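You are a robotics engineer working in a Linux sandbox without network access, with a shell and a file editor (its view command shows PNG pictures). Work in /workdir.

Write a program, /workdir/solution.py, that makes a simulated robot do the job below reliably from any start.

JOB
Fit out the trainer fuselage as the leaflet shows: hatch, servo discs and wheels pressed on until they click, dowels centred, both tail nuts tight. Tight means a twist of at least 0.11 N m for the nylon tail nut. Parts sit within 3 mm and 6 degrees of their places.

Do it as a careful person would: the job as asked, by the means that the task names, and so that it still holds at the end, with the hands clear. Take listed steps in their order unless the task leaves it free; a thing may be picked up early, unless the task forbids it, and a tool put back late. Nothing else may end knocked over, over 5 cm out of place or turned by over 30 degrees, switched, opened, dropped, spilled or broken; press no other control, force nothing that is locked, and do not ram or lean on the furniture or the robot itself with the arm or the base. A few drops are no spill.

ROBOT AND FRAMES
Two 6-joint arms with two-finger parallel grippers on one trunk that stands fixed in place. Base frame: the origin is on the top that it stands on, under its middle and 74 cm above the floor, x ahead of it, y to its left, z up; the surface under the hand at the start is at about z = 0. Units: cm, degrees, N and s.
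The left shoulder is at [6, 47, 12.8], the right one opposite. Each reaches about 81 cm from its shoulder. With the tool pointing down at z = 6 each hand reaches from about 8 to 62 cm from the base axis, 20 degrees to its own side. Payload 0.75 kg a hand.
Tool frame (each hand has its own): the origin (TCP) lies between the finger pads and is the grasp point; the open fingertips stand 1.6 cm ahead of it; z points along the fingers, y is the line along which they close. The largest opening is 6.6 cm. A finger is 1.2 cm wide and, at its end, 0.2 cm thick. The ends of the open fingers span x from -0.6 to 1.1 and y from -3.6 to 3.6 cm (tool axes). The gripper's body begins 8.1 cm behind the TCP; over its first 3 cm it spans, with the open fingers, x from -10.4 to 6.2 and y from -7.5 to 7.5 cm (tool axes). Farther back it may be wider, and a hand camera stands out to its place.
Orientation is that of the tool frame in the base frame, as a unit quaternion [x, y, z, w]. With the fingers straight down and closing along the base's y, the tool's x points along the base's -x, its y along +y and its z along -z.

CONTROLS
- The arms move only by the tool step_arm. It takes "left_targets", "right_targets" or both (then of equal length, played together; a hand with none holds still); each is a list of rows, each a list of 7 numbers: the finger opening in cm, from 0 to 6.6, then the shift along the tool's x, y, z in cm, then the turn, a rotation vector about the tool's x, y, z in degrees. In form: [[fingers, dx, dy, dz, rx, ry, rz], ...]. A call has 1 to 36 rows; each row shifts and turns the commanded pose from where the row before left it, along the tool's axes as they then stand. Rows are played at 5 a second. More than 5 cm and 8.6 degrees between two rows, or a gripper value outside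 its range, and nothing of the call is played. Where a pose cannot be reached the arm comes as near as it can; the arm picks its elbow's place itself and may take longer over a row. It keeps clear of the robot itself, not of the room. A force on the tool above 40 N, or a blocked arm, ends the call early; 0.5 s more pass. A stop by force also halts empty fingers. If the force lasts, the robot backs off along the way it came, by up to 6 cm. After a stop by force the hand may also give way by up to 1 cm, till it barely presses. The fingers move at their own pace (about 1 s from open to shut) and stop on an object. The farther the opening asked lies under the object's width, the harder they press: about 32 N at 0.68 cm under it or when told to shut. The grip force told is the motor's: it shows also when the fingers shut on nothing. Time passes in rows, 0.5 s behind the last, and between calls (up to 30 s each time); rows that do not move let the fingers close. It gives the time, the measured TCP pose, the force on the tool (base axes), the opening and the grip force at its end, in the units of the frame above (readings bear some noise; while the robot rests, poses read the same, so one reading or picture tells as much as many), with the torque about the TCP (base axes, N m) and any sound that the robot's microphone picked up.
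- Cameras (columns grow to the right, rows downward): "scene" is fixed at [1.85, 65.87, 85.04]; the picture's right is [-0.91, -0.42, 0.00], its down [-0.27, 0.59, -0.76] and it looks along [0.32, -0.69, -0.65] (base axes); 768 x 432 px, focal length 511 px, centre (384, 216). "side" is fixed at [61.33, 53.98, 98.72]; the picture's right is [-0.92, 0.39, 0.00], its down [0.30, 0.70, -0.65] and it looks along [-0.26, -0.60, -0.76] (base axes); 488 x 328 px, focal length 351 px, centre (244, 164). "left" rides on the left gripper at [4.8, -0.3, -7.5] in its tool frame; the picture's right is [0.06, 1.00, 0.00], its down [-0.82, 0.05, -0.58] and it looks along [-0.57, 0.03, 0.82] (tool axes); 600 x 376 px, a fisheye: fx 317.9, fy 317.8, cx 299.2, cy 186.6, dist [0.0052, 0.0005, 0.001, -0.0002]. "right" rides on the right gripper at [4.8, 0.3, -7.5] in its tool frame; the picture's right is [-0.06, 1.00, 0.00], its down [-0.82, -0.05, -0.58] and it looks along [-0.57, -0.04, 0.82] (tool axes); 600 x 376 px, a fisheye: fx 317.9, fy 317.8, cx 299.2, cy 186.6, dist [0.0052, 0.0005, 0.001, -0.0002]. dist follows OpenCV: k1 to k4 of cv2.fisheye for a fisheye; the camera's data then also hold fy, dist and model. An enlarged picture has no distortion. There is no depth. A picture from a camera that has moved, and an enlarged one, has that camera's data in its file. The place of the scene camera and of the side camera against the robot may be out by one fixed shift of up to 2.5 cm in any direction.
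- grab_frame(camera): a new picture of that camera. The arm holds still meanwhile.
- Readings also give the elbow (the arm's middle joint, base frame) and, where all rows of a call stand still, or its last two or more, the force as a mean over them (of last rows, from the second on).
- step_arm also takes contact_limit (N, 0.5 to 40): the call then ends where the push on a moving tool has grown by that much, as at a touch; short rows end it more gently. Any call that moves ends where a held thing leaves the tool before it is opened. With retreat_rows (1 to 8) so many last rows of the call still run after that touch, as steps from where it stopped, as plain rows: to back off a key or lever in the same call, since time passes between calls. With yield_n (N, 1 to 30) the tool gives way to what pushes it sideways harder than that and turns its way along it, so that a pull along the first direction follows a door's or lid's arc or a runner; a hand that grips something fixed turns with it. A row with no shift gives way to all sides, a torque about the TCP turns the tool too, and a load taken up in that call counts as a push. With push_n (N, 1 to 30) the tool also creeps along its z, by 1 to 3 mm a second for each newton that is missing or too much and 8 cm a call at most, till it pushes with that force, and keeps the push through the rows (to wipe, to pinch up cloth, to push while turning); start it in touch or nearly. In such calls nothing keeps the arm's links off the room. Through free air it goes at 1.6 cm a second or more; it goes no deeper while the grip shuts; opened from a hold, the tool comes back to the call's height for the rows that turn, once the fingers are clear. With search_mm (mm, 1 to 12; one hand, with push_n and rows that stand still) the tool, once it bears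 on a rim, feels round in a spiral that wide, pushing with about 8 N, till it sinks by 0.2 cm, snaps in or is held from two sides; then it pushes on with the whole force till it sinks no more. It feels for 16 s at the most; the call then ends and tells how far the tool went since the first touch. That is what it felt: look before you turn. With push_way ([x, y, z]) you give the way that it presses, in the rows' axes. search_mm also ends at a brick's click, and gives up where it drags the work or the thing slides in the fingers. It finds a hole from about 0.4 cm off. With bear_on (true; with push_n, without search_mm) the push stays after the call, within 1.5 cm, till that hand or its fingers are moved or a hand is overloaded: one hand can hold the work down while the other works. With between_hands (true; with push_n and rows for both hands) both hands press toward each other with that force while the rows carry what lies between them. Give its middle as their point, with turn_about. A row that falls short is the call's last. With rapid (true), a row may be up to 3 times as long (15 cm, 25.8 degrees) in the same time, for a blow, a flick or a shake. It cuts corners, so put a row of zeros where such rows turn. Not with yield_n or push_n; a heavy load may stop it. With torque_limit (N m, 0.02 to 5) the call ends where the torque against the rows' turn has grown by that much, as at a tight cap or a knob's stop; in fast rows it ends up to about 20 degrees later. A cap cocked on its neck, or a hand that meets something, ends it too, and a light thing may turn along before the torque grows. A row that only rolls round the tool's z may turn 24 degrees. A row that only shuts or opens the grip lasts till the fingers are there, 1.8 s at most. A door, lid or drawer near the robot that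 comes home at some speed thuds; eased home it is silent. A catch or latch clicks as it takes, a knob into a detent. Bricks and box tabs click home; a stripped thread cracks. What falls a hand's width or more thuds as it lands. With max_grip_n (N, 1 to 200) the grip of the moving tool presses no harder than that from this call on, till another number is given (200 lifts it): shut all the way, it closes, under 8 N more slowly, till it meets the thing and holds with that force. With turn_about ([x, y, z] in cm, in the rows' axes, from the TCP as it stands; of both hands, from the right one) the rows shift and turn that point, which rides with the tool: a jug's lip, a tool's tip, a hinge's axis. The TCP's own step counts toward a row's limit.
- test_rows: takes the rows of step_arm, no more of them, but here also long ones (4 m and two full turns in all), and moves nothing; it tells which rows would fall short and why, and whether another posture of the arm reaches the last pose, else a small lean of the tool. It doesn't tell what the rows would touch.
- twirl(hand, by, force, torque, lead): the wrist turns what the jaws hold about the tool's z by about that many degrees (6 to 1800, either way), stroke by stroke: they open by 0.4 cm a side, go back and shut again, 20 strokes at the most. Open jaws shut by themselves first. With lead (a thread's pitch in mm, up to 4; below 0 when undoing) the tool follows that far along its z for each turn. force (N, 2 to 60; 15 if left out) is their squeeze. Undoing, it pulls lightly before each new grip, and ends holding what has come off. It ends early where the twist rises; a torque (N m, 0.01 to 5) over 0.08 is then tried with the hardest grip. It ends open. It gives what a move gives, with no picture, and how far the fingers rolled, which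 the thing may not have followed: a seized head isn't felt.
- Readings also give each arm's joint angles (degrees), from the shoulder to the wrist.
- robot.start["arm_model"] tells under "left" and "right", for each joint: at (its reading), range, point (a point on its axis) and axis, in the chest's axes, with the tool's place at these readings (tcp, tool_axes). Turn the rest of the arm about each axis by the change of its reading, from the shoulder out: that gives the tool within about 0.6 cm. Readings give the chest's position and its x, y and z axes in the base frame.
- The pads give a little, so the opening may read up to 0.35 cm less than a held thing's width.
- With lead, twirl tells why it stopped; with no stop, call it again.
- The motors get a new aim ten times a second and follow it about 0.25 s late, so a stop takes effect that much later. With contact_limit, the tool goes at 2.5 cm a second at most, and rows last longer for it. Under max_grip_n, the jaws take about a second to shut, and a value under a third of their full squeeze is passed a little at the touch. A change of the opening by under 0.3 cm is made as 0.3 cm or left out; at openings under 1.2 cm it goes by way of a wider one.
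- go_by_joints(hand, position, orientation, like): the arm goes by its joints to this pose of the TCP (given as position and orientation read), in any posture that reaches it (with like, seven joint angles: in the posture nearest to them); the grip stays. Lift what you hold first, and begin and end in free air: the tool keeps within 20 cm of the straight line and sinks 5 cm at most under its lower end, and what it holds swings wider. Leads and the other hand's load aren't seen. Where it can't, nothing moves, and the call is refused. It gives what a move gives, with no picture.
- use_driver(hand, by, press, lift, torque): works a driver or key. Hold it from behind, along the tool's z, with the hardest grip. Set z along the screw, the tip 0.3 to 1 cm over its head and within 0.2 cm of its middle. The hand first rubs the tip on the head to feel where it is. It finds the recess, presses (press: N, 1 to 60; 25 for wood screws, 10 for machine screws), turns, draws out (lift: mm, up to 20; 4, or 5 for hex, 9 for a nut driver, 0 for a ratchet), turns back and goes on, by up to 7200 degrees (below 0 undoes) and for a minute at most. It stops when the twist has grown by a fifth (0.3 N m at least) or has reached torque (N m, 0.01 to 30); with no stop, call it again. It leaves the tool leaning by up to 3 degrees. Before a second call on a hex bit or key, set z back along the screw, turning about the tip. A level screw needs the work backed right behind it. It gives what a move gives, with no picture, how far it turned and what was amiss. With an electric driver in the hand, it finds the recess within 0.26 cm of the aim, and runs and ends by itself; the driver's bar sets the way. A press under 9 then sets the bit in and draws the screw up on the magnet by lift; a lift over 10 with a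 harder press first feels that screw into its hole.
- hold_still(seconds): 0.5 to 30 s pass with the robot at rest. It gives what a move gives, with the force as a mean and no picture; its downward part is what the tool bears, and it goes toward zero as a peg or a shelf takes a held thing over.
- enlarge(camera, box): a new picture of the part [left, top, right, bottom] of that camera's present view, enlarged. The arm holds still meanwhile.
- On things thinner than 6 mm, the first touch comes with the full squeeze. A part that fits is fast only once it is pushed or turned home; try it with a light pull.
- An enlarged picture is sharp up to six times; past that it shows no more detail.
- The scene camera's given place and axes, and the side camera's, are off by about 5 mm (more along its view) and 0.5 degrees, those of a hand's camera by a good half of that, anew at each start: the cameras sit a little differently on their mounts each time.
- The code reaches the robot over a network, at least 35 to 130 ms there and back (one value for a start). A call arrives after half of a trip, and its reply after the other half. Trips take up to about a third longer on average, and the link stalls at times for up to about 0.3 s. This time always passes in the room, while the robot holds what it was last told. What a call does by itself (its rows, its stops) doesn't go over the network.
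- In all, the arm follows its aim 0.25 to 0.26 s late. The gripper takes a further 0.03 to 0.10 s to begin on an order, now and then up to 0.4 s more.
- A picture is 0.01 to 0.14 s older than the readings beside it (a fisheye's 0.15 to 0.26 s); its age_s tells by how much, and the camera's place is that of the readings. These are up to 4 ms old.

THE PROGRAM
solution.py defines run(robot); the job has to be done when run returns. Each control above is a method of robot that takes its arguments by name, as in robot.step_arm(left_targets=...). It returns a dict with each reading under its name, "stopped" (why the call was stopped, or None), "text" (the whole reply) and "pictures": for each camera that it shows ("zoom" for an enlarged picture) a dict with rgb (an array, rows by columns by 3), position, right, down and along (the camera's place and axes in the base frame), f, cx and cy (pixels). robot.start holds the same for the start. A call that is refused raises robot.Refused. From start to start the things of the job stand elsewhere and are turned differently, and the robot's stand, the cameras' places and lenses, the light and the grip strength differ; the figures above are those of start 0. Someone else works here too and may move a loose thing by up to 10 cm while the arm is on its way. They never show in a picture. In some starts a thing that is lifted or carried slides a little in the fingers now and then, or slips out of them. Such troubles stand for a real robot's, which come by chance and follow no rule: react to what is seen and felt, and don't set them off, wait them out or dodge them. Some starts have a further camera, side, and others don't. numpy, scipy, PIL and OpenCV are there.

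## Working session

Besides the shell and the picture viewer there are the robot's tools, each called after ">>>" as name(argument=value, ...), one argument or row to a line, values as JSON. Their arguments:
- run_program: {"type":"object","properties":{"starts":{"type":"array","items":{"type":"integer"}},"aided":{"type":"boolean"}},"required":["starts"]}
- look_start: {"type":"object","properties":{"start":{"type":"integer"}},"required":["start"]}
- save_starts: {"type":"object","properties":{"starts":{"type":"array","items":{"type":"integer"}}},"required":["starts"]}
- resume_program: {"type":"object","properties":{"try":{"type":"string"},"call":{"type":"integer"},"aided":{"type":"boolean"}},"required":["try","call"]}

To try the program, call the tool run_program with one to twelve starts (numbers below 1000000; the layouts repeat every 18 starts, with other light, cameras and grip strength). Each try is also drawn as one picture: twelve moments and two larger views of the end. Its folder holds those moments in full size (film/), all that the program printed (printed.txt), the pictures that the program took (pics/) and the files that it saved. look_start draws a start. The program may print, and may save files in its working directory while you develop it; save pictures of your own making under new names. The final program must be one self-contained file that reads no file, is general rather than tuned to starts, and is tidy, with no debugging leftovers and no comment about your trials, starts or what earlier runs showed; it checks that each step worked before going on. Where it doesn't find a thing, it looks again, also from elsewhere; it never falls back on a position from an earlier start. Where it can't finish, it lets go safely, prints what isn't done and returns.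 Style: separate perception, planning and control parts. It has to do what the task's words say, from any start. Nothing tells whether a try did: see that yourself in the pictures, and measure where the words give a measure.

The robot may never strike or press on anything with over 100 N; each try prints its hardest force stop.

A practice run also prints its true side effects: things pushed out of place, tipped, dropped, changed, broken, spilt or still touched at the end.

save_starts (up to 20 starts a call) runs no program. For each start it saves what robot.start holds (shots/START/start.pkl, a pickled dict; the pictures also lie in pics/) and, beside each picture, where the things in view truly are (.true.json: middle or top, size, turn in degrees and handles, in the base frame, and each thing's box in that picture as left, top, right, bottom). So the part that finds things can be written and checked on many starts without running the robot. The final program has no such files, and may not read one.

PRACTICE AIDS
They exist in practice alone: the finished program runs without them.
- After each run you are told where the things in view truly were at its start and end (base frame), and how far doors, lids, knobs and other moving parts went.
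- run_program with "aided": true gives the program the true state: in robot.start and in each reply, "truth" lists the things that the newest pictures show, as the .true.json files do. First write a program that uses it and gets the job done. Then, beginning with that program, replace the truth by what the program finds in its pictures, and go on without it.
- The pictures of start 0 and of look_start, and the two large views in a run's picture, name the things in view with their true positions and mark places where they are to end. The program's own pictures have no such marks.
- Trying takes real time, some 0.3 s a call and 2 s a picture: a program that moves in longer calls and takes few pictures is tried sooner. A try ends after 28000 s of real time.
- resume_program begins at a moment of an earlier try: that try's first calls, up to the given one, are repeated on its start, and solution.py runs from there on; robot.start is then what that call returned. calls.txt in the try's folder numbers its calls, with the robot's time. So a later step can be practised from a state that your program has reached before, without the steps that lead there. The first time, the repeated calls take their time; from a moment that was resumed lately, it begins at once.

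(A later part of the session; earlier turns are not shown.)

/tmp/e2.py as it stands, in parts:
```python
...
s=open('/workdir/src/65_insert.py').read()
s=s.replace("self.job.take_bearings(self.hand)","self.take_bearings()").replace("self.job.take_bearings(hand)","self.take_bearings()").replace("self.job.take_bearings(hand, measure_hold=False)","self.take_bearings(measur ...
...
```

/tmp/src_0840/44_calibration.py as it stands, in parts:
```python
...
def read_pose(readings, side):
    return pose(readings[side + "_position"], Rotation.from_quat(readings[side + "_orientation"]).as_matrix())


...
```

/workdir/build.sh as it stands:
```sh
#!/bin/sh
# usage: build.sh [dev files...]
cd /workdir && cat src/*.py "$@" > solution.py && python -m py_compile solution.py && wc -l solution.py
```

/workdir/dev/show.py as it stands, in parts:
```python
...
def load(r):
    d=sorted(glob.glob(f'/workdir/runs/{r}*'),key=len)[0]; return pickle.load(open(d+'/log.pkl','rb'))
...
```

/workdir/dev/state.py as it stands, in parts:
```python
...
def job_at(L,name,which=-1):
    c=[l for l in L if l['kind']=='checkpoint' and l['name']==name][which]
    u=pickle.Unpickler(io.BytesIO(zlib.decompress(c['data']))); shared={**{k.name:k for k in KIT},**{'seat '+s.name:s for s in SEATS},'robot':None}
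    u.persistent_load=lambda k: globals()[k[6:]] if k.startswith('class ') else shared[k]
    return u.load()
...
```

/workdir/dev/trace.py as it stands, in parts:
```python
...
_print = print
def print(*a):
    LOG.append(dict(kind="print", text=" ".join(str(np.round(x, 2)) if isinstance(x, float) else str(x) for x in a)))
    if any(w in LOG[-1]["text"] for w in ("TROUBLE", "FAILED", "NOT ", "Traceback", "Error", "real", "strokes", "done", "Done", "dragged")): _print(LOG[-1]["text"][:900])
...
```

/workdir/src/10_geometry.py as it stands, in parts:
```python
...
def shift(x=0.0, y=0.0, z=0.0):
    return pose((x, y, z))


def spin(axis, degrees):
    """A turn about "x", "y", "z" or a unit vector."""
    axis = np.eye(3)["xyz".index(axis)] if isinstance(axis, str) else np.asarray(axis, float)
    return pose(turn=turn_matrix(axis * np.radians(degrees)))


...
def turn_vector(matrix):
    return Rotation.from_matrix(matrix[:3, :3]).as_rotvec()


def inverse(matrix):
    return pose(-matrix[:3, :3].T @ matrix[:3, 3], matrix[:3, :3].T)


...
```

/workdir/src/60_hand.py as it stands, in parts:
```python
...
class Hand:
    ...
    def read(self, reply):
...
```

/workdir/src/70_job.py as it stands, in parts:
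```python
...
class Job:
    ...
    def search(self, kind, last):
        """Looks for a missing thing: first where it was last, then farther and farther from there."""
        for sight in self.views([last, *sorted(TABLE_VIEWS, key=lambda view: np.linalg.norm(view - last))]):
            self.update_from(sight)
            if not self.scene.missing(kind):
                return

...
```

```bash
cd /workdir; cat src/44_calibration.py src/46_scene.py src/50_room.py; cat dev/state.py dev/trace.py dev/x3.py dev/starts.py
```

```text
# ======================================================================================================
# PERCEPTION: where the hands truly are. From here on, poses are in the fuselage's frame.
# ======================================================================================================
SIDES = ("left", "right")


def read_pose(readings, side):
    return pose(readings[side + "_position"], Rotation.from_quat(readings[side + "_orientation"]).as_matrix())


def twist_spread(centimetres, degrees):
    return np.r_[[centimetres] * 3, [np.radians(degrees)] * 3]


class Calibration:
    """A Kalman filter over the fuselage's x, y and heading and, for each arm, its joint offsets, its camera's mount,
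    its footing, and a remainder that holds only near the posture in which it was seen."""
    OFFSETS, MOUNT, FOOTING, REMAINDER = np.arange(24).reshape(4, 6)
    ARM_SPREAD = np.r_[0.8, 0.4, 0.4, 2.5, 2.5, 2.5, twist_spread(0.3, 0.3), twist_spread(0.1, 0.12), twist_spread(0.06, 0.13)]

    def __init__(self, start):
        self.arms = {side: Kinematics(start, side) for side in SIDES}
        self.drawn_mounts = {side: inverse(read_pose(start, side)) @ Picture(start["pictures"][side]).camera for side in SIDES}
        self.first = {"left": 3, "right": 27}
        self.postures = {side: np.zeros(6) for side in SIDES}
        self.state = np.r_[42.0, 12.0, 90.0, np.zeros(48)]
        self.covariance = np.diag(np.r_[1.5, 1.5, 2, self.ARM_SPREAD, self.ARM_SPREAD] ** 2)

    @property
    def fuselage(self):
        """Its pose in the robot's base frame."""
        return shift(*self.state[:2]) @ spin("z", self.state[2])

    def move_fuselage(self, change):
        found = self.fuselage @ change
        self.state[:3] = *found[:2, 3], heading(found)

    def value(self, side, part):
        return self.state[self.first[side] + part]

    def mount(self, side):
        return twist_pose(self.value(side, self.MOUNT)) @ self.drawn_mounts[side]

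    def base(self, side):
        shoulder = pose(self.arms[side].shoulder)
        return inverse(self.fuselage) @ shoulder @ twist_pose(self.value(side, self.FOOTING)) @ inverse(shoulder)

    def links(self, side, joints):
        """The true frames of the joints and, last, of the tool, at these joint readings."""
        frames = self.base(side) @ np.array(self.arms[side].frames(joints + self.value(side, self.OFFSETS)))
        frames[-1] = frames[-1] @ twist_pose(self.value(side, self.REMAINDER))
        return frames

    def tool(self, side, joints):
        return self.links(side, joints)[-1]

    def joints(self, side, tools):
        """The joint readings at which the tool truly has these poses."""
        bare = inverse(self.base(side)) @ tools @ inverse(twist_pose(self.value(side, self.REMAINDER)))
        return self.arms[side].solve(bare) - self.value(side, self.OFFSETS)

    def arrive(self, side, joints):
        """Lets the remainder fade with the way that the arm has gone."""
        kept = np.exp(-np.linalg.norm(joints - self.postures[side]) / 60)
        slots, self.postures[side] = self.first[side] + self.REMAINDER, joints
        self.state[slots] *= kept
        self.covariance[slots] *= kept
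        self.covariance[:, slots] *= kept
        self.covariance[slots, slots] += (1 - kept ** 2) * self.ARM_SPREAD[self.REMAINDER] ** 2

    def scene_effect(self, side, joints):
        """How a change of the state moves the fuselage and the table in the camera's frame."""
        arm, tool = self.arms[side], self.fuselage @ self.tool(side, joints)
        effect = np.zeros((6, len(self.state)))
        effect[:, :3] = adjoint(pose(self.fuselage[:3, 3]))[:, [0, 1, 5]] * [1, 1, np.radians(1)]
        effect[:, self.first[side]:][:, :24] = -np.c_[
            arm.twists(joints + self.value(side, self.OFFSETS)), adjoint(tool), adjoint(pose(arm.shoulder)), adjoint(tool)]
        return adjoint(inverse(tool @ self.mount(side))) @ effect

    def finger_effect(self, side):
        effect = np.zeros((6, len(self.state)))
        effect[:, self.first[side] + self.MOUNT] = -adjoint(inverse(self.mount(side)))
        return effect

    def spread(self, effect):
        return effect @ self.covariance @ effect.T

    def learn(self, effect, guess, prior, found):
        """Takes in a fit that began from this guess and covariance."""
        gain = self.covariance @ effect.T @ np.linalg.inv(prior)
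        self.state = self.state + gain @ pose_twist(found.pose @ inverse(guess))
        self.covariance = self.covariance + gain @ (found.covariance - prior) @ gain.T
        self.covariance += np.diag(np.r_[0, 0, 0, 0.01 * self.ARM_SPREAD, 0.01 * self.ARM_SPREAD] ** 2)


# ======================================================================================================
# PERCEPTION: the things on the bench, and what one picture tells about them
# ======================================================================================================
KIT = {TANK: 1, HATCH: 1, PACK: 1, RECEIVER: 1, SERVO: 3, DISC: 3, DOWEL: 2, TAILPLANE: 1, FIN: 1, NUT: 2, WHEEL: 2}
BENCH = [solid.prepare() for solid in bench_shape()]
OVERHEAD = [solid for solid in FUSELAGE.solids if solid.points[:, 2].min() > 2.5]


class Thing:
    def __init__(self, kind, where, merit=1.0):
        self.kind, self.pose, self.merit = kind, where, merit

    @property
    def centre(self):
        return apply(self.pose, self.kind.centre)

    @property
    def raised(self):
        return apply(self.pose, self.kind.points)[:, 2].min() > 0.2

    def solids(self):
        return placed(self.kind.solids, self.pose)

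    def leeway(self, centimetres, degrees):
        """The covariance of its pose if it may have shifted and turned that much on the table."""
        return doubt([centimetres, centimetres, 0.03], [0.3, 0.3, degrees if self.kind.period else 0.1], pose(self.centre))

    def footprint(self):
        return cv2.convexHull(apply(self.pose, self.kind.points)[:, :2].astype(np.float32))

    def overlaps(self, other):
        if np.linalg.norm(self.centre - other.centre) > self.kind.radius + other.kind.radius:
            return False
        first, second = self.footprint(), other.footprint()
        return cv2.intersectConvexConvex(first, second)[0] > 0.15 * min(cv2.contourArea(first), cv2.contourArea(second))


class Scene:
    def __init__(self):
        self.loose, self.fitted, self.stands = [], [], []

    def solids(self, without=None, stands=True):
        things = [thing for thing in self.loose + self.fitted if thing is not without]
        return self.stands * stands + [solid for thing in things for solid in thing.solids()]

    def missing(self, kind):
        return KIT[kind] - sum(thing.kind is kind for thing in self.loose + self.fitted)

    def on_stand(self, thing):
        return any((solid.planes @ [*thing.centre[:2], 0.15, 1]).max() < 0.2 for solid in self.stands)

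    def merit(self, thing):
        """Bigger things go first; those that come on stands are likelier to lie raised where there is one."""
        odd = thing.kind.stand and self.stands and self.on_stand(thing) != thing.raised
        return thing.merit * thing.kind.radius ** 0.15 * (0.7 if odd else 1)

    def adopt(self, candidates):
        """Takes the likeliest of these for the things that are missing; each place is explained only once."""
        for thing in sorted(candidates, key=self.merit, reverse=True):
            if self.missing(thing.kind) and not any(thing.overlaps(other) for other in self.loose):
                self.loose.append(thing)
                if thing.raised and not self.on_stand(thing):
                    self.stands += placed(thing.kind.stand, thing.pose)


class Sight:
    """A picture from a hand's camera."""

    def __init__(self, calibration, side, data, opening):
        self.calibration, self.side, self.picture, self.opening = calibration, side, Picture(data), opening
        self.joints = calibration.arms[side].solve(self.picture.camera @ inverse(calibration.drawn_mounts[side]))
        calibration.arrive(side, self.joints)
        self.carried = []

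    @property
    def camera(self):
        return self.calibration.tool(self.side, self.joints) @ self.calibration.mount(self.side)

    def hand(self):
        """The fingers and their load, in the camera's frame."""
        return placed(finger_shape(self.opening) + self.carried, inverse(self.calibration.mount(self.side)))

    def colouring(self, hiding=()):
        return Colouring(self.picture, self.camera, self.hand() + placed(hiding, inverse(self.camera)))

    def shows(self, thing):
        """Whether a thing lies in the picture, hidden neither by the hand nor by the fuselage."""
        points = apply(inverse(self.camera) @ thing.pose, thing.kind.points[::1 + len(thing.kind.points) // 30])
        depth = cast(self.hand() + placed(FUSELAGE.solids, inverse(self.camera)), points)[0]
        return np.mean(self.picture.contains(self.picture.project(points), 5) & (depth > 0.99)) > 0.9

    def teach(self, effect, solids, guess, noise, others, least):
        prior = self.calibration.spread(effect) + noise
        found = fit([self.picture], solids, guess, prior, others)
        good = found.quality > least and found.count > 60 and found.surprise < 6.5
        if good:
            self.calibration.learn(effect, guess, prior, found)
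        return good

    def fix_on_fingers(self):
        guess = inverse(self.calibration.mount(self.side))
        return self.teach(self.calibration.finger_effect(self.side), finger_shape(self.opening), guess, doubt(0.03, 0.1), [], 0.5)

    def fix_on_fuselage(self, others=(), least=0.45):
        effect, guess = self.calibration.scene_effect(self.side, self.joints), inverse(self.camera)
        return self.teach(effect, FUSELAGE.solids, guess, doubt(0.02, 0.06), self.hand() + placed(others, guess), least)

    def measure(self, thing, covariance, others=()):
        """Fits a thing that is not held; `covariance` is that of its pose, in the fuselage's frame."""
        view = inverse(self.camera)
        prior = carried(covariance, view) + self.calibration.spread(self.calibration.scene_effect(self.side, self.joints))
        found = fit([self.picture], thing.kind.solids, view @ thing.pose, prior,
                    self.hand() + placed(FUSELAGE.solids + list(others), view), 300)
        found.pose, found.covariance = self.camera @ found.pose, carried(found.covariance, self.camera)
        return found

    def measure_held(self, kind, hold, along, about, others):
        """Fits a held thing whose pose in the tool's frame may be off along the pads and about the line between them."""
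        mount, covariance = self.calibration.mount(self.side), doubt([along, 0.1, along], [2, about, 2], PADS)
        found = fit([self.picture], kind.solids, inverse(mount) @ hold, carried(covariance, inverse(mount)),
                    self.hand() + placed(FUSELAGE.solids + list(others), inverse(self.camera)))
        found.pose = mount @ found.pose
        return found

    def find_held(self, kind, hold, others):
        """Fits a held thing, allowing for more of a slide and of a swivel the less well it fits."""
        held = self.measure_held(kind, hold, 0.15, 2.5, others)
        for enough, along, about in ((0.85, 0.5, 8), (0.5, 1.0, 20)):
            if held.quality < enough:
                slid = self.measure_held(kind, hold, along, about, others)
                held = slid if slid.quality > max(held.quality + 0.06, 0.5) else held
        support = lambda found: (found.quality - 0.45) * found.count
        for _ in range(4 if held.quality < 0.62 else 0):
            pitched = [PADS @ spin("y", pitch) @ inverse(PADS) @ held.pose for pitch in (-8, -6, -4, -2, 2, 4, 6, 8)]
            best = max((self.measure_held(kind, guess, 0.1, 1, others) for guess in pitched), key=support)
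            if support(best) < max(support(held), 0) + 5:
                break
            held = best
        return held

    def candidates(self, kinds, as_laid_out=False):
        """What may be things of these kinds on the table."""
        colouring, found = self.colouring(OVERHEAD), []
        for kind in kinds:
            for rest in kind.rests[:1] if as_laid_out else kind.rests:
                tried = []
                for score, where in notice(kind, rest, colouring):
                    thing, turn = Thing(kind, where), heading(where @ inverse(rest))
                    if any(np.linalg.norm(thing.centre - at) < 0.8 and abs(wrap(turn - way, kind.period or 1)) < 30 for at, way in tried):
                        continue
                    tried.append((thing.centre, turn))
                    seen = self.measure(thing, thing.leeway(0.3, 6))
                    if seen.quality > 0.5 and score * seen.quality > 0.3:
                        found.append(Thing(kind, seen.pose, score * seen.quality))
        return found


# ======================================================================================================
# PLANNING: room to move
# ======================================================================================================
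def skin(solids, spacing, margin=0.0):
    """Balls (x, y, z, radius) spread over the surface of solids."""
    points = []
    for solid in solids:
        for corners in solid.points[ConvexHull(solid.points).simplices]:
            n = int(1.5 * np.linalg.norm(corners - np.roll(corners, 1, 0), axis=1).max() / spacing) + 1
            points.append(np.array([(i, j, n - i - j) for i in range(n + 1) for j in range(n + 1 - i)]) @ corners / n)
    points = np.vstack(points)
    points = points[np.argsort(-np.linalg.norm(points - points.mean(0), axis=1))]
    points = points[np.unique(np.floor(points / spacing), axis=0, return_index=True)[1]]
    return np.c_[points, np.full(len(points), margin)]


def moved_balls(matrix, balls):
    return np.c_[apply(matrix, balls[:, :3]), balls[:, 3]]


FINGER_BALLS = np.vstack([skin(finger_shape(0)[:1], 0.55), skin(finger_shape(0)[1:2], 1.2)])
FINGER_BALLS[:, 3] = 0.03 * (1.6 - FINGER_BALLS[:, 2])
BODY_BALLS = skin(gripper_shape(), 1.5, 0.4)
FINE_FINGER_BALLS, FINE_BODY_BALLS = skin(finger_shape(0)[:2], 0.3, 0.06), skin(gripper_shape(), 0.45)


def hand_balls(opening, finger=FINGER_BALLS):
    finger = finger + [0, opening / 2, 0, 0]
    return np.vstack([finger, finger * [1, -1, 1, 1]])


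def arm_balls(links):
    """The upper arm and the forearm, from the frames of the joints."""
    shoulder, elbow, wrist = links[[1, 2, 4], :3, 3]
    knuckle = shoulder + links[1, :3, 2] * (links[1, :3, 2] @ (elbow - shoulder))
    housing = [point + side * links[1, :3, 1] for point in (knuckle, elbow) for side in (2, -2)]
    return np.c_[np.vstack([np.linspace(shoulder, knuckle, 7)[3:], housing, np.linspace(elbow, wrist, 8)]), np.full(16, 4.2)]


class Room:
    """Solids to keep clear of."""

    def __init__(self, solids):
        self.solids = [solid.prepare() for solid in solids]
        self.low = np.array([solid.points.min(0) for solid in self.solids])
        self.high = np.array([solid.points.max(0) for solid in self.solids])

    def gap(self, balls, most):
        """The least distance between balls and solids, as far as it is less than `most`."""
        points, radii = balls[:, :3], balls[:, 3]
        low, high = (points - radii[:, None]).min(0), (points + radii[:, None]).max(0)
        apart = np.linalg.norm(np.maximum(np.maximum(self.low - high, low - self.high), 0), axis=1)
        for index in np.argsort(apart):
            if apart[index] >= max(most, 1e-6):
                break
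            beyond = np.maximum(self.low[index] - points, points - self.high[index])
            boxed = np.maximum(beyond, 0)
            boxed = np.sqrt(np.einsum("ij,ij->i", boxed, boxed))
            near = np.nonzero(boxed - radii < max(most, 1e-6))[0]
            if len(near):
                planes = self.solids[index].planes
                distance = (points[near] @ planes[:, :3].T + planes[:, 3]).max(1)
                most = min(most, (np.where(boxed[near] > 0, np.maximum(distance, boxed[near]), distance) - radii[near]).min())
        return most

    def hand_gap(self, tool, opening, most):
        return self.gap(moved_balls(tool, BODY_BALLS), self.gap(moved_balls(tool, hand_balls(opening)), most))
exec(open('/workdir/dev/show.py').read().split("if __name__")[0])
exec(open('/workdir/dev/why.py').read())
import io,zlib
def job_at(L,name,which=-1):
    c=[l for l in L if l['kind']=='checkpoint' and l['name']==name][which]
    u=pickle.Unpickler(io.BytesIO(zlib.decompress(c['data']))); shared={**{k.name:k for k in KIT},**{'seat '+s.name:s for s in SEATS},'robot':None}
    u.persistent_load=lambda k: globals()[k[6:]] if k.startswith('class ') else shared[k]
    return u.load()
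def tilt(T): return np.degrees(np.arccos(-T[2,2]))


# ---------------------------------------------------------------- development trace
import pickle, time, traceback
np.set_printoptions(precision=2, suppress=True, linewidth=220)
LOG = []
def _wrap(cls, name, after):
    inner = getattr(cls, name)
    def outer(self, *a, **k):
        r = inner(self, *a, **k)
        after(self, r, *a, **k)
        return r
    setattr(cls, name, outer)
def _caller(n=3):
    return "/".join(f.name for f in traceback.extract_stack()[-n - 6:-2] if f.name not in ("outer", "<lambda>", "_caller", "<module>"))
_hand_play = Hand.play
def _play(h, poses, **k):
    try: _hand_play(h, poses, **k)
    finally:
        LOG.append(dict(kind="play", by=_caller(), side=h.side, n=len(poses), options=k, joints=h.joints, aim=h.arm.solve(poses[-1] if poses else h.command), ways=h.ways.copy(),
                    tool=h.tool, fingers=h.fingers, reply={a: b for a, b in h.reply.items() if a != "pictures"}))
Hand.play = _play
def _homed(h, r, goal, way, before, *a, **k):
    LOG.append(dict(kind="homed", miss=h.miss(pose(-before * way) @ goal, (0.3, 0, 1.6)), t=h.reply["t"]))
_wrap(Hand, "creep", _homed)
_sight_init = Sight.__init__
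def _init(self, cal, side, data, opening):
    _sight_init(self, cal, side, data, opening)
    self.number = sum(l["kind"] == "sight" for l in LOG)
    LOG.append(dict(kind="sight", by=_caller(), side=side, number=self.number, data={**data, "rgb": cv2.imencode(".png", data["rgb"])[1]}, opening=opening,
                    state=cal.state.copy(), covariance=cal.covariance.copy(), camera=self.camera, truth=list(TRUTH)))
Sight.__init__ = _init
_fit = fit
def fit(pictures, solids, guess, covariance, others=(), count=450):
    r = _fit(pictures, solids, guess, covariance, others, count)
    by = _caller()
    if "candidates" not in by and "notice" not in by:
        name = next((k.name for k in [FUSELAGE, *KIT] if k.solids is solids), "fingers")
        LOG.append(dict(kind="fit", by=by, name=name, guess=guess, prior=covariance, pose=r.pose, covariance=r.covariance, quality=r.quality, count=r.count,
                        surprise=r.surprise, sight=sum(l["kind"] == "sight" for l in LOG) - 1))
    return r
_print = print
def print(*a):
    LOG.append(dict(kind="print", text=" ".join(str(np.round(x, 2)) if isinstance(x, float) else str(x) for x in a)))
    if any(w in LOG[-1]["text"] for w in ("TROUBLE", "FAILED", "NOT ", "Traceback", "Error", "real", "strokes", "done", "Done", "dragged")): _print(LOG[-1]["text"][:900])
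import io, base64, zlib
CALLS = [0]
class Counted:
    def __init__(self, robot): self.robot, self.start, self.Refused = robot, robot.start, robot.Refused
    def __getattr__(self, name):
        def call(**k):
            CALLS[0] += 1
            r = getattr(self.robot, name)(**k)
            if name not in ("step_arm", "enlarge", "go_by_joints"):
                LOG.append(dict(kind="call", name=name, args=k, reply={a: b for a, b in r.items() if a != "pictures"}))
            if r.get("truth"): TRUTH[:] = r["truth"]
            return r
        return call
TRUTH = []
def _shared():
    return {**{k.name: k for k in KIT}, **{"seat " + s.name: s for s in SEATS}}
def checkpoint(job, name):
    out = io.BytesIO(); p = pickle.Pickler(out); ids = {id(v): k for k, v in _shared().items()}; ids[id(job.robot)] = "robot"
    p.persistent_id = lambda o: ids.get(id(o)) or ("class " + o.__name__ if isinstance(o, type) and globals().get(o.__name__) is o and o.__module__ == __name__ else None)
    replies = {h: h.reply for h in job.hands.values()}
    for h in replies: h.reply = {a: b for a, b in h.reply.items() if a != "pictures"}
    p.dump(job)
    LOG.append(dict(kind="checkpoint", name=name, call=CALLS[0], data=zlib.compress(out.getvalue())))
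def restore(robot, data=None):
    u = pickle.Unpickler(io.BytesIO(zlib.decompress(data or base64.b64decode(CHECKPOINT)))); shared = {**_shared(), "robot": robot}
    u.persistent_load = lambda k: globals()[k[6:]] if k.startswith("class ") else shared[k]
    return u.load()
_fit_part = Job.fit_part
def _checked(job, seat):
    checkpoint(job, seat.name)
    return _fit_part(job, seat)
Job.fit_part = _checked
_run = run
def run(robot):
    began = time.time()
    import threading, ctypes
    me, done = threading.get_ident(), threading.Event()
    def watchdog():
        last, since = None, time.time()
        while not done.wait(5):
            if CALLS[0] != last: last, since = CALLS[0], time.time()
            if time.time() - began > globals().get("TIME_LIMIT", 900) or time.time() - since > 300:
                ctypes.pythonapi.PyThreadState_SetAsyncExc(ctypes.c_ulong(me), ctypes.py_object(TimeoutError))
    threading.Thread(target=watchdog, daemon=True).start()
    CALLS[0] = globals().get("FIRST_CALL", 0)
    try:
        globals().get("experiment", _run)(Counted(robot))
    except Exception:
        print(traceback.format_exc()[-700:])
    done.set()
    print("real", round(time.time() - began), "cpu", round(time.process_time()))
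    pickle.dump(LOG, open("log.pkl", "wb"))
TIME_LIMIT = 1000
def experiment(robot):
    n = start_number(robot)
    job = Job(robot); job.survey()
    todo = {0: (10, 16, 17), 4: (10, 16, 17), 10: (16, 17, 10), 5: (16, 17, 10), 15: (16, 17), 14: (16, 17)}.get(n, (16, 17, 12))
    for i in todo:
        try: job.do_step(SEATS[i]); print(SEATS[i].name, "done at", job.hands["left"].reply["t"], job.hands["right"].reply["t"])
        except Trouble as e: print(SEATS[i].name, "FAILED", e)
    job.clear_hands()
STARTS = {(np.float64(53.3), np.float64(71.9), np.float64(85.9)): 3, (np.float64(-16.6), np.float64(52.2), np.float64(93.0)): 8, (np.float64(7.1), np.float64(56.3), np.float64(94.8)): 5, (np.float64(59.0), np.float64(47.2), np.float64(98.7)): 17, (np.float64(58.1), np.float64(65.7), np.float64(84.4)): 9, (np.float64(-48.1), np.float64(67.3), np.float64(97.8)): 2, (np.float64(-12.4), np.float64(53.0), np.float64(98.1)): 11, (np.float64(33.0), np.float64(72.5), np.float64(84.7)): 13, (np.float64(-28.7), np.float64(66.4), np.float64(119.5)): 6, (np.float64(62.0), np.float64(50.9), np.float64(100.0)): 14, (np.float64(-22.8), np.float64(45.9), np.float64(101.2)): 7, (np.float64(1.8), np.float64(65.9), np.float64(85.0)): 0, (np.float64(-32.2), np.float64(66.7), np.float64(72.2)): 10, (np.float64(-8.8), np.float64(90.2), np.float64(117.2)): 15, (np.float64(60.7), np.float64(68.5), np.float64(78.3)): 12, (np.float64(-11.0), np.float64(62.8), np.float64(88.4)): 16, (np.float64(-5.7), np.float64(70.9), np.float64(72.4)): 4, (np.float64(-7.7), np.float64(64.0), np.float64(85.2)): 1}
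def start_number(robot):
    return min(STARTS.items(), key=lambda kv: np.linalg.norm(np.array(kv[0]) - robot.start['pictures']['scene']['position']))[1]
```

```bash
cd /workdir; cat dev/show.py dev/why.py dev/sub.py dev/resight.py dev/pr.py; ls runs | tail -15
```

```text
exec(open('/workdir/dev/common.py').read())
KN={k.name:k for k in [FUSELAGE,*KIT]}
def load(r):
    d=sorted(glob.glob(f'/workdir/runs/{r}*'),key=len)[0]; return pickle.load(open(d+'/log.pkl','rb'))
def pic(L,n):
    s=[l for l in L if l['kind']=='sight'][n]; return Picture({**s['data'],'rgb':cv2.imdecode(s['data']['rgb'],1)})
def overlay(L,n,gamma=0.8):
    p=pic(L,n); s=[l for l in L if l['kind']=='sight'][n]; img=(255*(p.rgb/255.)**gamma).astype(np.uint8)
    for l in L:
        if l['kind']=='fit' and l['sight']==n:
            sol=KN[l['name']].solids if l['name'] in KN else finger_shape(s['opening'])
            img=draw(p,placed(sol,l['pose']),img=img,count=300,col=(255,0,255) if l['name']!='fuselage' else (0,255,0))
    img=np.ascontiguousarray(img[::-1,::-1]); cv2.putText(img,str(n),(5,20),0,.7,(255,255,0),2); return img
def text(L,a=0,b=9999):
    for i,l in enumerate(L):
        if not a<=i<b: continue
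        by='/'.join(l.get('by','').split('/')[-3:])
        if l['kind']=='play':
            r=l['reply']; s=l['side']; T=l['tool']
            print(i,f"t{r['t']} {s[0]} {by} n{l['n']}",l['options'] or '','tip',apply(T,[.3,0,1.6]),'lag',l['joints']-l['aim'],''.join('-+'[int(w>0)] for w in l['ways']),'F',np.array(r[s+'_force']),f"o{r[s+'_gripper_width']}",r['stopped'] or '',r.get('heard') or '')
        elif l['kind']=='fit':
            d=inverse(l['guess'])@l['pose']; c=KN[l['name']].centre if l['name'] in KN and l['name']!='fuselage' else inverse(l['guess'])[:3,:]@[0,0,12,1]
            print(i,f"  fit s{l['sight']} {l['name']} q{l['quality']:.2f} n{l['count']} s{l['surprise']:.1f} d",apply(d,c)-c,np.degrees(turn_vector(d)))
        elif l['kind']=='checkpoint': print(i,'==',l['name'],'call',l['call'])
        elif l['kind']=='call': print(i,l['name'],l['args'],l['reply']['text'][:l['reply']['text'].find('t: ')][:400],l['reply'].get('heard'))
        elif l['kind']=='homed': print(i,'  homed',l['miss'])
        elif l['kind']=='print': print(i,'>>',l['text'][:200])
if __name__=='__main__':
    L=load(sys.argv[1])
    if len(sys.argv)>2 and sys.argv[2]=='p': 
        ns=list(map(int,sys.argv[3:])); sheet([overlay(L,n) for n in ns],'/workdir/v/a.png',3 if len(ns)!=4 else 2,1 if len(ns)<=6 else .8,rot=False)
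    else: text(L,*map(int,sys.argv[2:]))
def why(room,T,opening):
    best=(9,)
    for name,balls in [('finger',hand_balls(opening))]+[(n,skin([s],.8,0)) for n,s in zip(('rail','cam','motor','block','wrist'),gripper_shape())]:
        b=moved_balls(T,balls)
        for i,s in enumerate(room.solids):
            if np.linalg.norm(s.centre-T[:3,3])<s.radius+28:
                g=Room([s]).gap(b,best[0])
                if g<best[0]: best=(g,name,s.colour,s.centre.round(0))
    return best
def sub(p,a,b):
    p='/workdir/src/'+[f for f in __import__('os').listdir('/workdir/src') if f.startswith(str(p))][0]
    s=open(p).read(); assert s.count(a)==1,(p,s.count(a),a); open(p,'w').write(s.replace(a,b))
def between(p,a,b,new):
    p='/workdir/src/'+[f for f in __import__('os').listdir('/workdir/src') if f.startswith(str(p))][0]
    s=open(p).read(); i=s.index(a); j=s.index(b,i) if b else len(s); open(p,'w').write(s[:i]+new+s[j:])
exec(open('/workdir/dev/state.py').read())
def resight(L,n,job):
    s=[l for l in L if l['kind']=='sight'][n]; cal=job.calibration
    cal.state,cal.covariance=s['state'].copy(),s['covariance'].copy()
    data={**s['data'],'rgb':cv2.imdecode(s['data']['rgb'],1)}
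    cal.postures[s['side']]=cal.arms[s['side']].solve(Picture(data).camera@inverse(cal.drawn_mounts[s['side']]))
    return Sight(cal,s['side'],data,s['opening'])
def job_before(L,i):
    c=[l for l in L[:i] if l['kind']=='checkpoint'][-1]
    job=job_at([c],c['name'])
    for t in job.scene.loose+job.scene.fitted: pass
    return job
import sys,glob,pickle,re
for d in sorted(glob.glob(f'/workdir/runs/{sys.argv[1]}*')):
    try: L=pickle.load(open(d+'/log.pkl','rb'))
    except Exception as e: print(d,e); continue
    print('=====',d.split('/')[-1]); n=-1; t=0
    for i,l in enumerate(L):
        if l['kind']=='sight': n+=1
        if l['kind']=='play': t=l['reply']['t']
        if l['kind']=='print' and re.search(sys.argv[2] if len(sys.argv)>2 else '',l['text']): print(f'{i} s{n} t{t:.0f}',re.sub(r' +',' ',l['text'])[:220])
026_start6
026_start7
026_start8
027_start0
027_start1
027_start10
027_start13
027_start14
027_start15
027_start2
027_start4
027_start5
027_start6
027_start8
027_start9
```

```bash
cd /workdir; ./build.sh; python dev/show.py 027_start2 100 118 | cut -c1-330
```

```text
2326 solution.py
101   fit s16 fuselage q0.75 n849 s1.4 d [ 0.01 -0.02  0.01] [-0.02 -0.15 -0.12]
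102   fit s16 wheel q0.89 n161 s1.9 d [-0.03  0.04 -0.06] [ 4.42  0.41 -0.19]
103 >> right wheel seen 0.89 short, aside 0.09 0.08 angle 1.1
104 >> right wheel done at 155.1 97.7
105 == left wheel call 62
106 t162.0 l go/travel/follow n26  tip [16.95 22.09  7.69] lag [ 0.34  0.92 -0.16 -0.16 -0.16  0.34] --+++- F [ 3.4 -3.3 -0.7] o6.6  
108   fit s17 wheel q0.88 n198 s1.5 d [-0.15 -0.03 -0.02] [-0.36  0.04 -0.33]
109   homed [-0.23  0.36  0.07]
110   homed [-0.05  0.13 -0.01]
111   homed [-0.09 -0.02 -0.01]
112 t166.3 l take/stroke/follow n5  tip [18.52 23.27  4.07] lag [-0.09  0.22 -0.41 -0.3   0.41  0.32] ++++-- F [1.  0.2 1.7] o6.6  
113 >> left wheel TROUBLE out of reach at [18.92 23.6   3.08] from [18.92 23.6   3.08]
114 t171.4 l go/travel/follow n15  tip [15.56 20.8  29.15] lag [ 0.08  0.41  0.78  0.25  0.12 -0.  ] ----++ F [-0.4 -1.2 -4.4] o6.6  
116   fit s18 fuselage q0.82 n323 s1.0 d [-0.04 -0.04 -0.01] [-0.11 -0.03 -0.04]
117   fit s18 tank q0.96 n118 s1.5 d [-0.04 -0.02 -0.1 ] [ 0.05 -0.   -0.11]
```

```bash
cd /workdir; ls runs/027_start2; sed -n 60,75p runs/027_start2/calls.txt | cut -c1-600; python dev/show.py 027_start2 118 200 | grep -v "fit s" | cut -c1-250 | head -40
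```

```text
calls.txt
film
film.png
log.pkl
pics
printed.txt
solution.py
60 152.2 s step_arm
61 155.1 s step_arm
62 155.2 s enlarge
63 162.0 s step_arm
64 162.2 s enlarge
65 163.1 s go_by_joints
66 163.9 s go_by_joints
67 164.7 s go_by_joints
68 166.3 s step_arm
69 171.4 s step_arm
70 171.4 s enlarge
71 177.6 s step_arm
72 177.7 s enlarge
73 178.6 s go_by_joints
74 179.4 s go_by_joints
75 180.1 s go_by_joints
118 >> left wheel NOT SEATED
119 t177.6 l go/travel/follow n14  tip [17.04 22.17  7.98] lag [ 0.09  0.02 -0.14  0.18  0.22 -0.27] -+++-+ F [-0.3 -0.7  2.2] o6.6  
122   homed [-0.2   0.31  0.01]
123   homed [-0.09  0.14  0.04]
124   homed [-0.01 -0.02 -0.06]
125 t181.7 l take/stroke/follow n5  tip [18.46 23.33  3.98] lag [-0.18  0.16 -0.15 -0.02  0.21 -0.1 ] ++++-- F [ 0.3 -0.6  1.9] o6.6  
126 >> left wheel TROUBLE out of reach at [18.79 23.63  3.07] from [18.79 23.63  3.07]
127 t187.0 l go/travel/follow n15  tip [15.38 20.86 29.16] lag [-0.42  0.53  0.71  0.16  0.21  0.  ] +---+- F [-0.4  0.5 -3.2] o6.6  
131 >> left wheel NOT SEATED
132 t193.4 l go/travel/follow n15  tip [18.06 21.34  7.76] lag [-0.39 -0.02  0.02  0.1  -0.1  -0.51] +++--+ F [-0.4 -0.5  2.5] o6.6  
135   homed [ 0.17 -0.06 -0.03]
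136   homed [ 0.02 -0.03 -0.05]
137   homed [-0.02  0.05  0.01]
138 t197.1 l take/stroke/follow n4  tip [18.61 22.73  4.72] lag [ 0.73 -0.18 -1.41  0.46  1.9   0.29] -++--+ F [0.7 0.5 1.8] o6.6  
139 >> left wheel TROUBLE out of reach at [18.82 23.59  3.13] from [18.82 23.59  3.13]
140 t202.9 l go/travel/follow n16  tip [15.47 20.8  29.21] lag [-0.22  0.57  0.67  0.19  0.28 -0.16] ---++- F [ 0.8  0.8 -3.1] o6.6  
144 >> left wheel NOT SEATED
145 t208.1 l go/travel/follow n15  tip [16.53 23.72  7.67] lag [ 0.    0.07  0.28 -0.28 -0.14  0.11] -+++-- F [1.6 0.1 1.7] o6.6  
148   homed [-0.05  0.11  0.05]
149   homed [ 0.04  0.07 -0.04]
150   homed [-0.05 -0.11  0.  ]
151 t212.1 l take/stroke/follow n4  tip [18.42 23.62  4.02] lag [-0.51  0.33 -0.17 -0.22  0.19  0.02] ++++-- F [-0.6 -0.5  2.8] o6.6  
152 >> left wheel TROUBLE out of reach at [18.9  23.59  3.13] from [18.9  23.59  3.13]
153 t216.0 l go/travel/follow n16  tip [15.62 20.82 29.02] lag [-0.35  0.31  1.17  0.11 -0.13 -0.45] +---++ F [-1.   0.4 -2.4] o6.6  
157 >> left wheel NOT SEATED
158 t222.1 l go/travel/follow n14  tip [18.34 21.46  7.97] lag [-0.31 -0.01 -0.19  0.1   0.31  0.47] +++--- F [ 0.3 -0.6  2.2] o6.6  
161   homed [ 0.19 -0.03  0.01]
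162   homed [ 0.01  0.   -0.05]
163   homed [0.02 0.04 0.01]
164 t225.8 l take/stroke/follow n4  tip [18.6  22.67  5.  ] lag [ 0.59 -0.33 -1.61  0.31  2.04 -0.15] -++--+ F [0.7 0.5 2.4] o6.6  
165 >> left wheel TROUBLE out of reach at [18.87 23.58  3.29] from [18.87 23.58  3.29]
166 t231.6 l go/travel/follow n15  tip [15.52 20.61 29.14] lag [ 0.29  0.66  0.75 -0.06  0.06 -0.4 ] ---+++ F [-0.2  0.6 -3.2] o6.6  
170 >> left wheel NOT SEATED
171 t238.4 l go/travel/follow n15  tip [16.5  23.61  7.69] lag [ 0.09  0.01  0.13 -0.21 -0.07 -0.65] -+++-+ F [ 0.7 -1.2  0.7] o6.6  
174   homed [0.02 0.06 0.03]
175   homed [-0.03  0.01 -0.05]
176   homed [-0.04 -0.    0.08]
177 t242.3 l take/stroke/follow n4  tip [18.35 23.44  4.3 ] lag [ 0.07 -0.01 -0.02 -0.13  0.21  0.44] ++++-- F [-1.  -1.1  2.6] o6.6  
178   homed [ 0.05 -0.03 -0.02]
179 >> left wheel TROUBLE out of reach at [18.68 23.53  3.39] from [18.68 23.53  3.39]
```

```bash
cd /workdir; cat > /tmp/a.py <<'E'
exec(open('/workdir/dev/state.py').read())
L=load('027_start2')
for i in (112,125,138,151,177):
    r=L[i]['reply']; print(i, r['text'][:420].replace('\n',' | ')); print('   ',r['left_position'],L[i]['joints'])
job=job_at(L,'left wheel'); print(job.calibration.state[:3])
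E
python /tmp/a.py; python dev/show.py 027_start2 p 17 19
```

```text
112 t: 166.3 | left_position: [16.54, 35.55, 5.18] | left_orientation: [-0.311, 0.923, 0.22, -0.061] | left_force: [1.0, 0.2, 1.7] | left_moment: [0.03, 0.08, -0.03] | left_gripper_width: 6.6 | left_finger_force: 0.0 | left_joint angles: [50.4, -6.9, 0.0, 139.4, -2.5, 73.9, 88.8] | left_elbow: [7.5, 45.22, 43.3] | right_position: [26.69, -41.32, 29.35] | right_orientation: [-0.134, 0.99, 0.003, 0.036] | right_force: [-0.1, 0.1, -0.4] | right_mo
    [16.54, 35.55, 5.18] [-50.46  -7.06 139.46   2.51  73.9  -88.96]
125 t: 181.7 | left_position: [15.96, 35.09, 5.08] | left_orientation: [0.924, 0.309, -0.048, -0.221] | left_force: [0.3, -0.6, 1.9] | left_moment: [0.08, 0.04, -0.03] | left_gripper_width: 6.6 | left_finger_force: 0.0 | left_joint angles: [53.4, -7.2, 0.0, 139.7, -2.7, 73.5, -88.3] | left_elbow: [7.29, 45.3, 43.3] | right_position: [26.69, -41.32, 29.35] | right_orientation: [-0.134, 0.99, 0.003, 0.036] | right_force: [0.8, 0.2, -1.0] | right_
    [15.96, 35.09, 5.08] [-53.41  -7.18 139.75   2.68  73.47  88.25]
138 t: 197.1 | left_position: [16.79, 35.73, 5.8] | left_orientation: [0.913, 0.334, -0.172, -0.158] | left_force: [0.7, 0.5, 1.8] | left_moment: [0.07, 0.04, -0.02] | left_gripper_width: 6.6 | left_finger_force: 0.0 | left_joint angles: [37.6, -8.2, 0.0, 139.4, 7.0, 75.2, -105.6] | left_elbow: [7.31, 45.99, 43.29] | left hand out of reach, approached as far as the arm can: row 3 (row 3: the arm would meet the robot's body; short by 0.7 c
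    [16.79, 35.73, 5.8] [-37.55  -8.23 139.39  -7.02  75.16 105.65]
151 t: 212.1 | left_position: [15.8, 35.02, 5.23] | left_orientation: [-0.276, 0.93, 0.231, 0.077] | left_force: [-0.6, -0.5, 2.8] | left_moment: [0.08, 0.09, -0.02] | left_gripper_width: 6.6 | left_finger_force: 0.0 | left_joint angles: [66.1, -8.4, 0.0, 141.5, -12.4, 72.9, 105.5] | left_elbow: [6.6, 45.61, 43.41] | right_position: [26.68, -41.32, 29.36] | right_orientation: [-0.134, 0.99, 0.003, 0.036] | right_force: [-0.3, 0.3, -0.6] | right
    [15.8, 35.02, 5.23] [ -66.1    -8.38  141.5    12.41   73.01 -105.56]
177 t: 242.3 | left_position: [15.46, 34.63, 5.34] | left_orientation: [0.928, 0.278, 0.082, -0.234] | left_force: [-1.0, -1.1, 2.6] | left_moment: [0.06, 0.09, 0.01] | left_gripper_width: 6.6 | left_finger_force: 0.0 | left_joint angles: [67.6, -7.8, 0.0, 140.9, -12.3, 73.7, -72.9] | left_elbow: [6.72, 45.29, 43.3] | right_position: [26.68, -41.32, 29.36] | right_orientation: [-0.134, 0.99, 0.003, 0.036] | right_force: [0.0, -0.8, 0.7] | right
    [15.46, 34.63, 5.34] [-67.67  -7.84 140.87  12.19  73.74  72.76]
[38.67 17.37 89.93]
```

View /workdir/v/a.png

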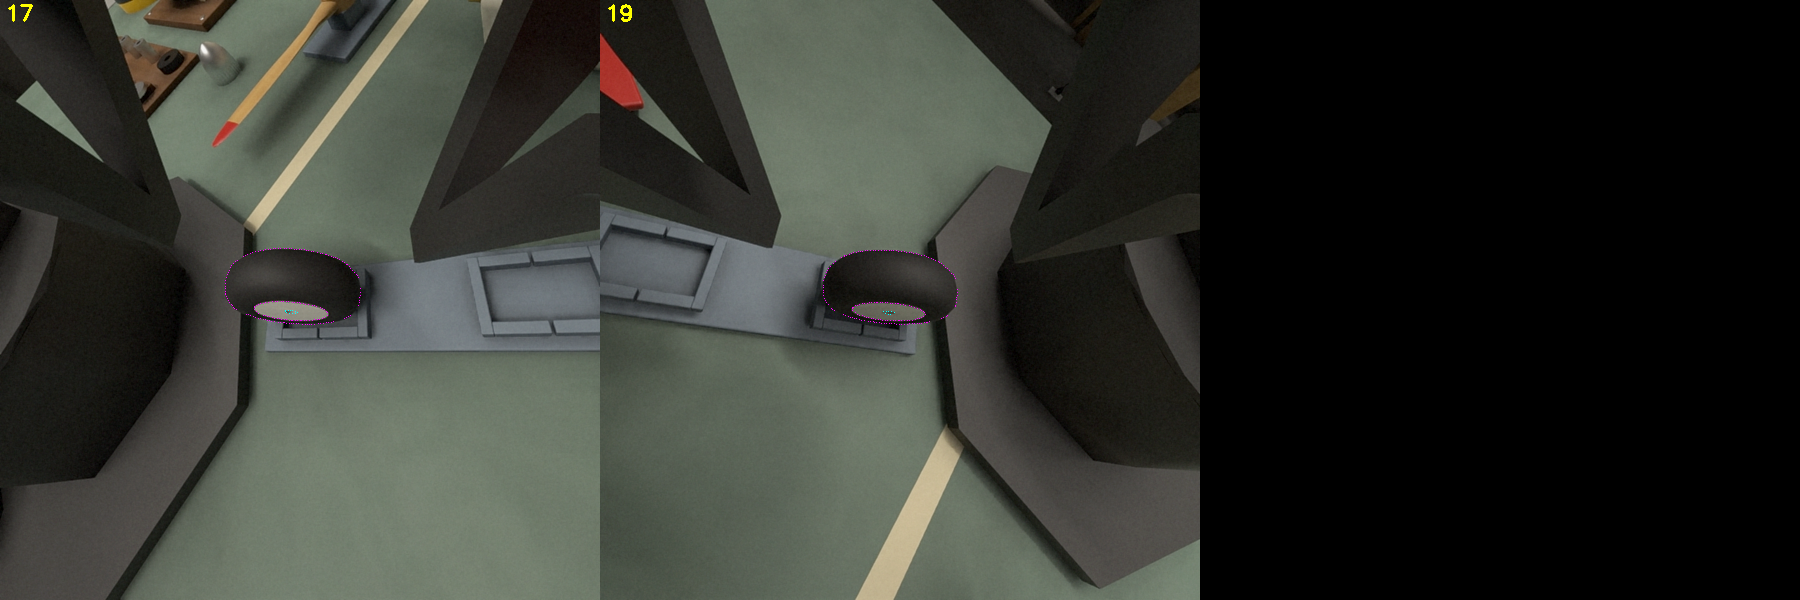

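```bash
cd /workdir; cat > dev/x4.py <<'E'
import re
def experiment(robot):
    job = Job(robot); hand = job.hands["left"]; here = read_pose(robot.start, "left")
    out = []
    for az in (-50, -27, -70):
      for name, tilt, yaw, opening in (("shut55", 55, 0, 0), ("open26", 26, 90, 6.6), ("open0", 0, 90, 6.6), ("open45", 45, 90, 6.6)):
        for z in (1, 3, 5, 7, 9, 12, 15):
            if az != -50 and z not in (3, 5, 9): continue
            F = shift(6, 47) @ spin("z", az)
            def P(r, z): return F @ shift(r, 0, z) @ spin("y", 180 + tilt) @ spin("z", yaw)
            poses = [here, P(24, 20), P(24, z), P(6, z)]
            rows = [[opening, *map(float, s[:3, 3]), *map(float, np.degrees(turn_vector(s)))] for s in (inverse(a) @ b for a, b in zip(poses, poses[1:]))]
            try: t = robot.test_rows(left_targets=rows)["text"]
            except robot.Refused as e: t = "refused " + str(e)
            out.append((az, name, z, t))
    pickle.dump(out, open("probe.pkl", "wb"))
    for o in out[:3]: _print(o)
E
./build.sh dev/trace.py dev/x4.py
```

```text
2440 solution.py
```

>>> run_program(
  starts=[2],
)

```text
start 2: the program ran to its end; ended at 3 s after 52 calls; force stops 0; side effects: none; picture: runs/028_start2/film.png
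truly, at the start (base frame, cm): fuel tank middle [33.4, 33.2, 1.9], turned -94.0 degrees; receiver pack middle [21.8, -8.0, 1.4], turned -72.0 degrees; radio receiver middle [29.2, -11.6, 0.9], turned -88.0 degrees; tray servo middle [21.1, -15.1, 2.1], turned -91.0 degrees; tray servo middle [26.7, -32.4, 2.1], turned -85.0 degrees; tray servo middle [21.8, -19.6, 2.1], turned -68.0 degrees; wing dowel middle [24.8, 5.2, 1.9], turned -111.0 degrees; wing dowel middle [23.6, 2.2, 1.9], turned -111.0 degrees; tailplane middle [33.6, -52.2, 2.1], turned -93.0 degrees; tail fin middle [49.5, 24.4, 5.6], turned -80.0 degrees; tank hatch middle [19.3, 16.2, 1.1], turned -106.0 degrees; servo disc middle [30.0, -16.5, 0.5], turned -72.0 degrees; servo disc middle [29.3, -20.9, 0.5], turned -91.0 degrees; servo disc middle [33.7, -31.0, 0.5], turned -97.0 degrees; nylon tail nut middle [15.6, -21.7, 0.6], turned -109.0 degrees; nylon tail nut middle [12.3, -26.0, 0.6], turned -55.0 degrees
truly, at the end (base frame, cm): fuel tank middle [33.4, 33.2, 1.9], turned -94.0 degrees; receiver pack middle [21.8, -8.0, 1.4], turned -72.0 degrees; radio receiver middle [29.2, -11.6, 0.9], turned -88.0 degrees; tray servo middle [21.1, -15.1, 2.1], turned -91.0 degrees; tray servo middle [26.7, -32.4, 2.1], turned -85.0 degrees; tray servo middle [21.8, -19.6, 2.1], turned -68.0 degrees; wing dowel middle [24.8, 5.2, 1.9], turned -111.0 degrees; wing dowel middle [23.6, 2.2, 1.9], turned -111.0 degrees; tailplane middle [33.6, -52.2, 2.1], turned -93.0 degrees; tail fin middle [49.5, 24.4, 5.6], turned -80.0 degrees; tank hatch middle [19.3, 16.2, 1.1], turned -106.0 degrees; servo disc middle [30.0, -16.5, 0.5], turned -72.0 degrees; servo disc middle [29.3, -20.9, 0.5], turned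 -91.0 degrees; servo disc middle [33.7, -31.0, 0.5], turned -97.0 degrees; nylon tail nut middle [15.6, -21.7, 0.6], turned -109.0 degrees; nylon tail nut middle [12.3, -26.0, 0.6], turned -55.0 degrees
(-50, 'shut55', 1, "left hand would fall short: row 3 (row 3: the arm would meet the robot's body; short by 4.9 cm and 0.0 degrees; no clear posture reaches the last pose from here)")
(-50, 'shut55', 3, "left hand would fall short: row 3 (row 3: the arm would meet the robot's body; short by 7.0 cm and 0.0 degrees; no clear posture reaches the last pose from here)")
(-50, 'shut55', 5, "left hand would fall short: row 3 (row 3: the arm would meet the robot's body; short by 7.2 cm and 0.0 degrees; no clear posture reaches the last pose from here)")
real 10 cpu 1
```

```bash
cd /workdir; cat > /tmp/a.py <<'E'
import pickle,re
for az,name,z,t in pickle.load(open('/workdir/runs/028_start2/probe.pkl','rb')):
    m=re.search(r'row (\d): ([^;]*); short by ([\d.]+) cm and ([\d.]+)',t)
    print(az,name,z,(m.group(1),m.group(2)[:40],'r',6+float(m.group(3)),m.group(4)) if m else t)
E
python /tmp/a.py
```

```text
-50 shut55 1 ('3', "the arm would meet the robot's body", 'r', 10.9, '0.0')
-50 shut55 3 ('3', "the arm would meet the robot's body", 'r', 13.0, '0.0')
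-50 shut55 5 ('3', "the arm would meet the robot's body", 'r', 13.2, '0.0')
-50 shut55 7 ('3', "the arm would meet the robot's body", 'r', 13.1, '0.0')
-50 shut55 9 ('3', "the arm would meet the robot's body", 'r', 12.6, '0.0')
-50 shut55 12 ('3', "the arm would meet the robot's body", 'r', 6.7, '0.0')
-50 shut55 15 every row is in reach
-50 open26 1 ('3', "the arm would meet the robot's body", 'r', 14.9, '0.0')
-50 open26 3 ('3', "the arm would meet the robot's body", 'r', 15.0, '0.0')
-50 open26 5 ('3', "the arm would meet the robot's body", 'r', 15.5, '0.0')
-50 open26 7 ('3', "the arm would meet the robot's body", 'r', 15.5, '0.0')
-50 open26 9 ('3', "the arm would meet the robot's body", 'r', 10.2, '0.0')
-50 open26 12 ('3', "the arm would meet the robot's body", 'r', 8.6, '0.0')
-50 open26 15 every row is in reach
-50 open0 1 ('3', "the arm would meet the robot's body", 'r', 17.6, '0.0')
-50 open0 3 ('3', "the arm would meet the robot's body", 'r', 17.4, '0.0')
-50 open0 5 ('3', "the arm would meet the robot's body", 'r', 16.7, '0.0')
-50 open0 7 ('3', "the arm would meet the robot's body", 'r', 15.9, '0.0')
-50 open0 9 ('3', "the arm would meet the robot's body", 'r', 15.3, '0.0')
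-50 open0 12 ('3', "the arm would meet the robot's body", 'r', 9.9, '0.0')
-50 open0 15 every row is in reach
-50 open45 1 ('3', "the arm would meet the robot's body", 'r', 14.5, '0.0')
-50 open45 3 ('3', "the arm would meet the robot's body", 'r', 14.9, '0.0')
-50 open45 5 ('3', "the arm would meet the robot's body", 'r', 14.9, '0.0')
-50 open45 7 ('3', "the arm would meet the robot's body", 'r', 14.9, '0.0')
-50 open45 9 ('3', "the arm would meet the robot's body", 'r', 10.1, '0.0')
-50 open45 12 ('3', "the arm would meet the robot's body", 'r', 6.9, '0.0')
-50 open45 15 ('3', "the arm would meet the robot's body", 'r', 6.4, '0.0')
-27 shut55 3 ('3', "the arm would meet the robot's body", 'r', 12.5, '0.0')
-27 shut55 5 ('3', "the arm would meet the robot's body", 'r', 12.7, '0.0')
-27 shut55 9 ('3', "the arm would meet the robot's body", 'r', 12.2, '0.0')
-27 open26 3 ('3', "the arm would meet the robot's body", 'r', 15.1, '0.0')
-27 open26 5 ('3', "the arm would meet the robot's body", 'r', 15.4, '0.0')
-27 open26 9 ('3', "the arm would meet the robot's body", 'r', 10.2, '0.0')
-27 open0 3 ('3', "the arm would meet the robot's body", 'r', 17.3, '0.0')
-27 open0 5 ('3', "the arm would meet the robot's body", 'r', 17.2, '0.0')
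-27 open0 9 ('3', "the arm would meet the robot's body", 'r', 15.4, '0.0')
-27 open45 3 ('3', "the arm would meet the robot's body", 'r', 15.1, '0.0')
-27 open45 5 ('3', "the arm would meet the robot's body", 'r', 15.1, '0.0')
-27 open45 9 ('3', "the arm would meet the robot's body", 'r', 10.3, '0.0')
-70 shut55 3 ('3', "the arm would meet the robot's body", 'r', 12.9, '0.0')
-70 shut55 5 ('3', "the arm would meet the robot's body", 'r', 12.9, '0.0')
-70 shut55 9 ('3', "the arm would meet the robot's body", 'r', 12.0, '0.0')
-70 open26 3 ('3', "the arm would meet the robot's body", 'r', 14.1, '0.0')
-70 open26 5 ('3', "the arm would meet the robot's body", 'r', 14.1, '0.0')
-70 open26 9 ('3', "the arm would meet the robot's body", 'r', 10.0, '0.0')
-70 open0 3 ('3', "the arm would meet the robot's body", 'r', 16.6, '0.0')
-70 open0 5 ('3', "the arm would meet the robot's body", 'r', 15.9, '0.0')
-70 open0 9 ('3', "the arm would meet the robot's body", 'r', 14.1, '0.0')
-70 open45 3 ('3', "the arm would meet the robot's body", 'r', 13.9, '0.0')
-70 open45 5 ('3', "the arm would meet the robot's body", 'r', 13.9, '0.0')
-70 open45 9 ('3', "the arm would meet the robot's body", 'r', 9.5, '0.0')
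```

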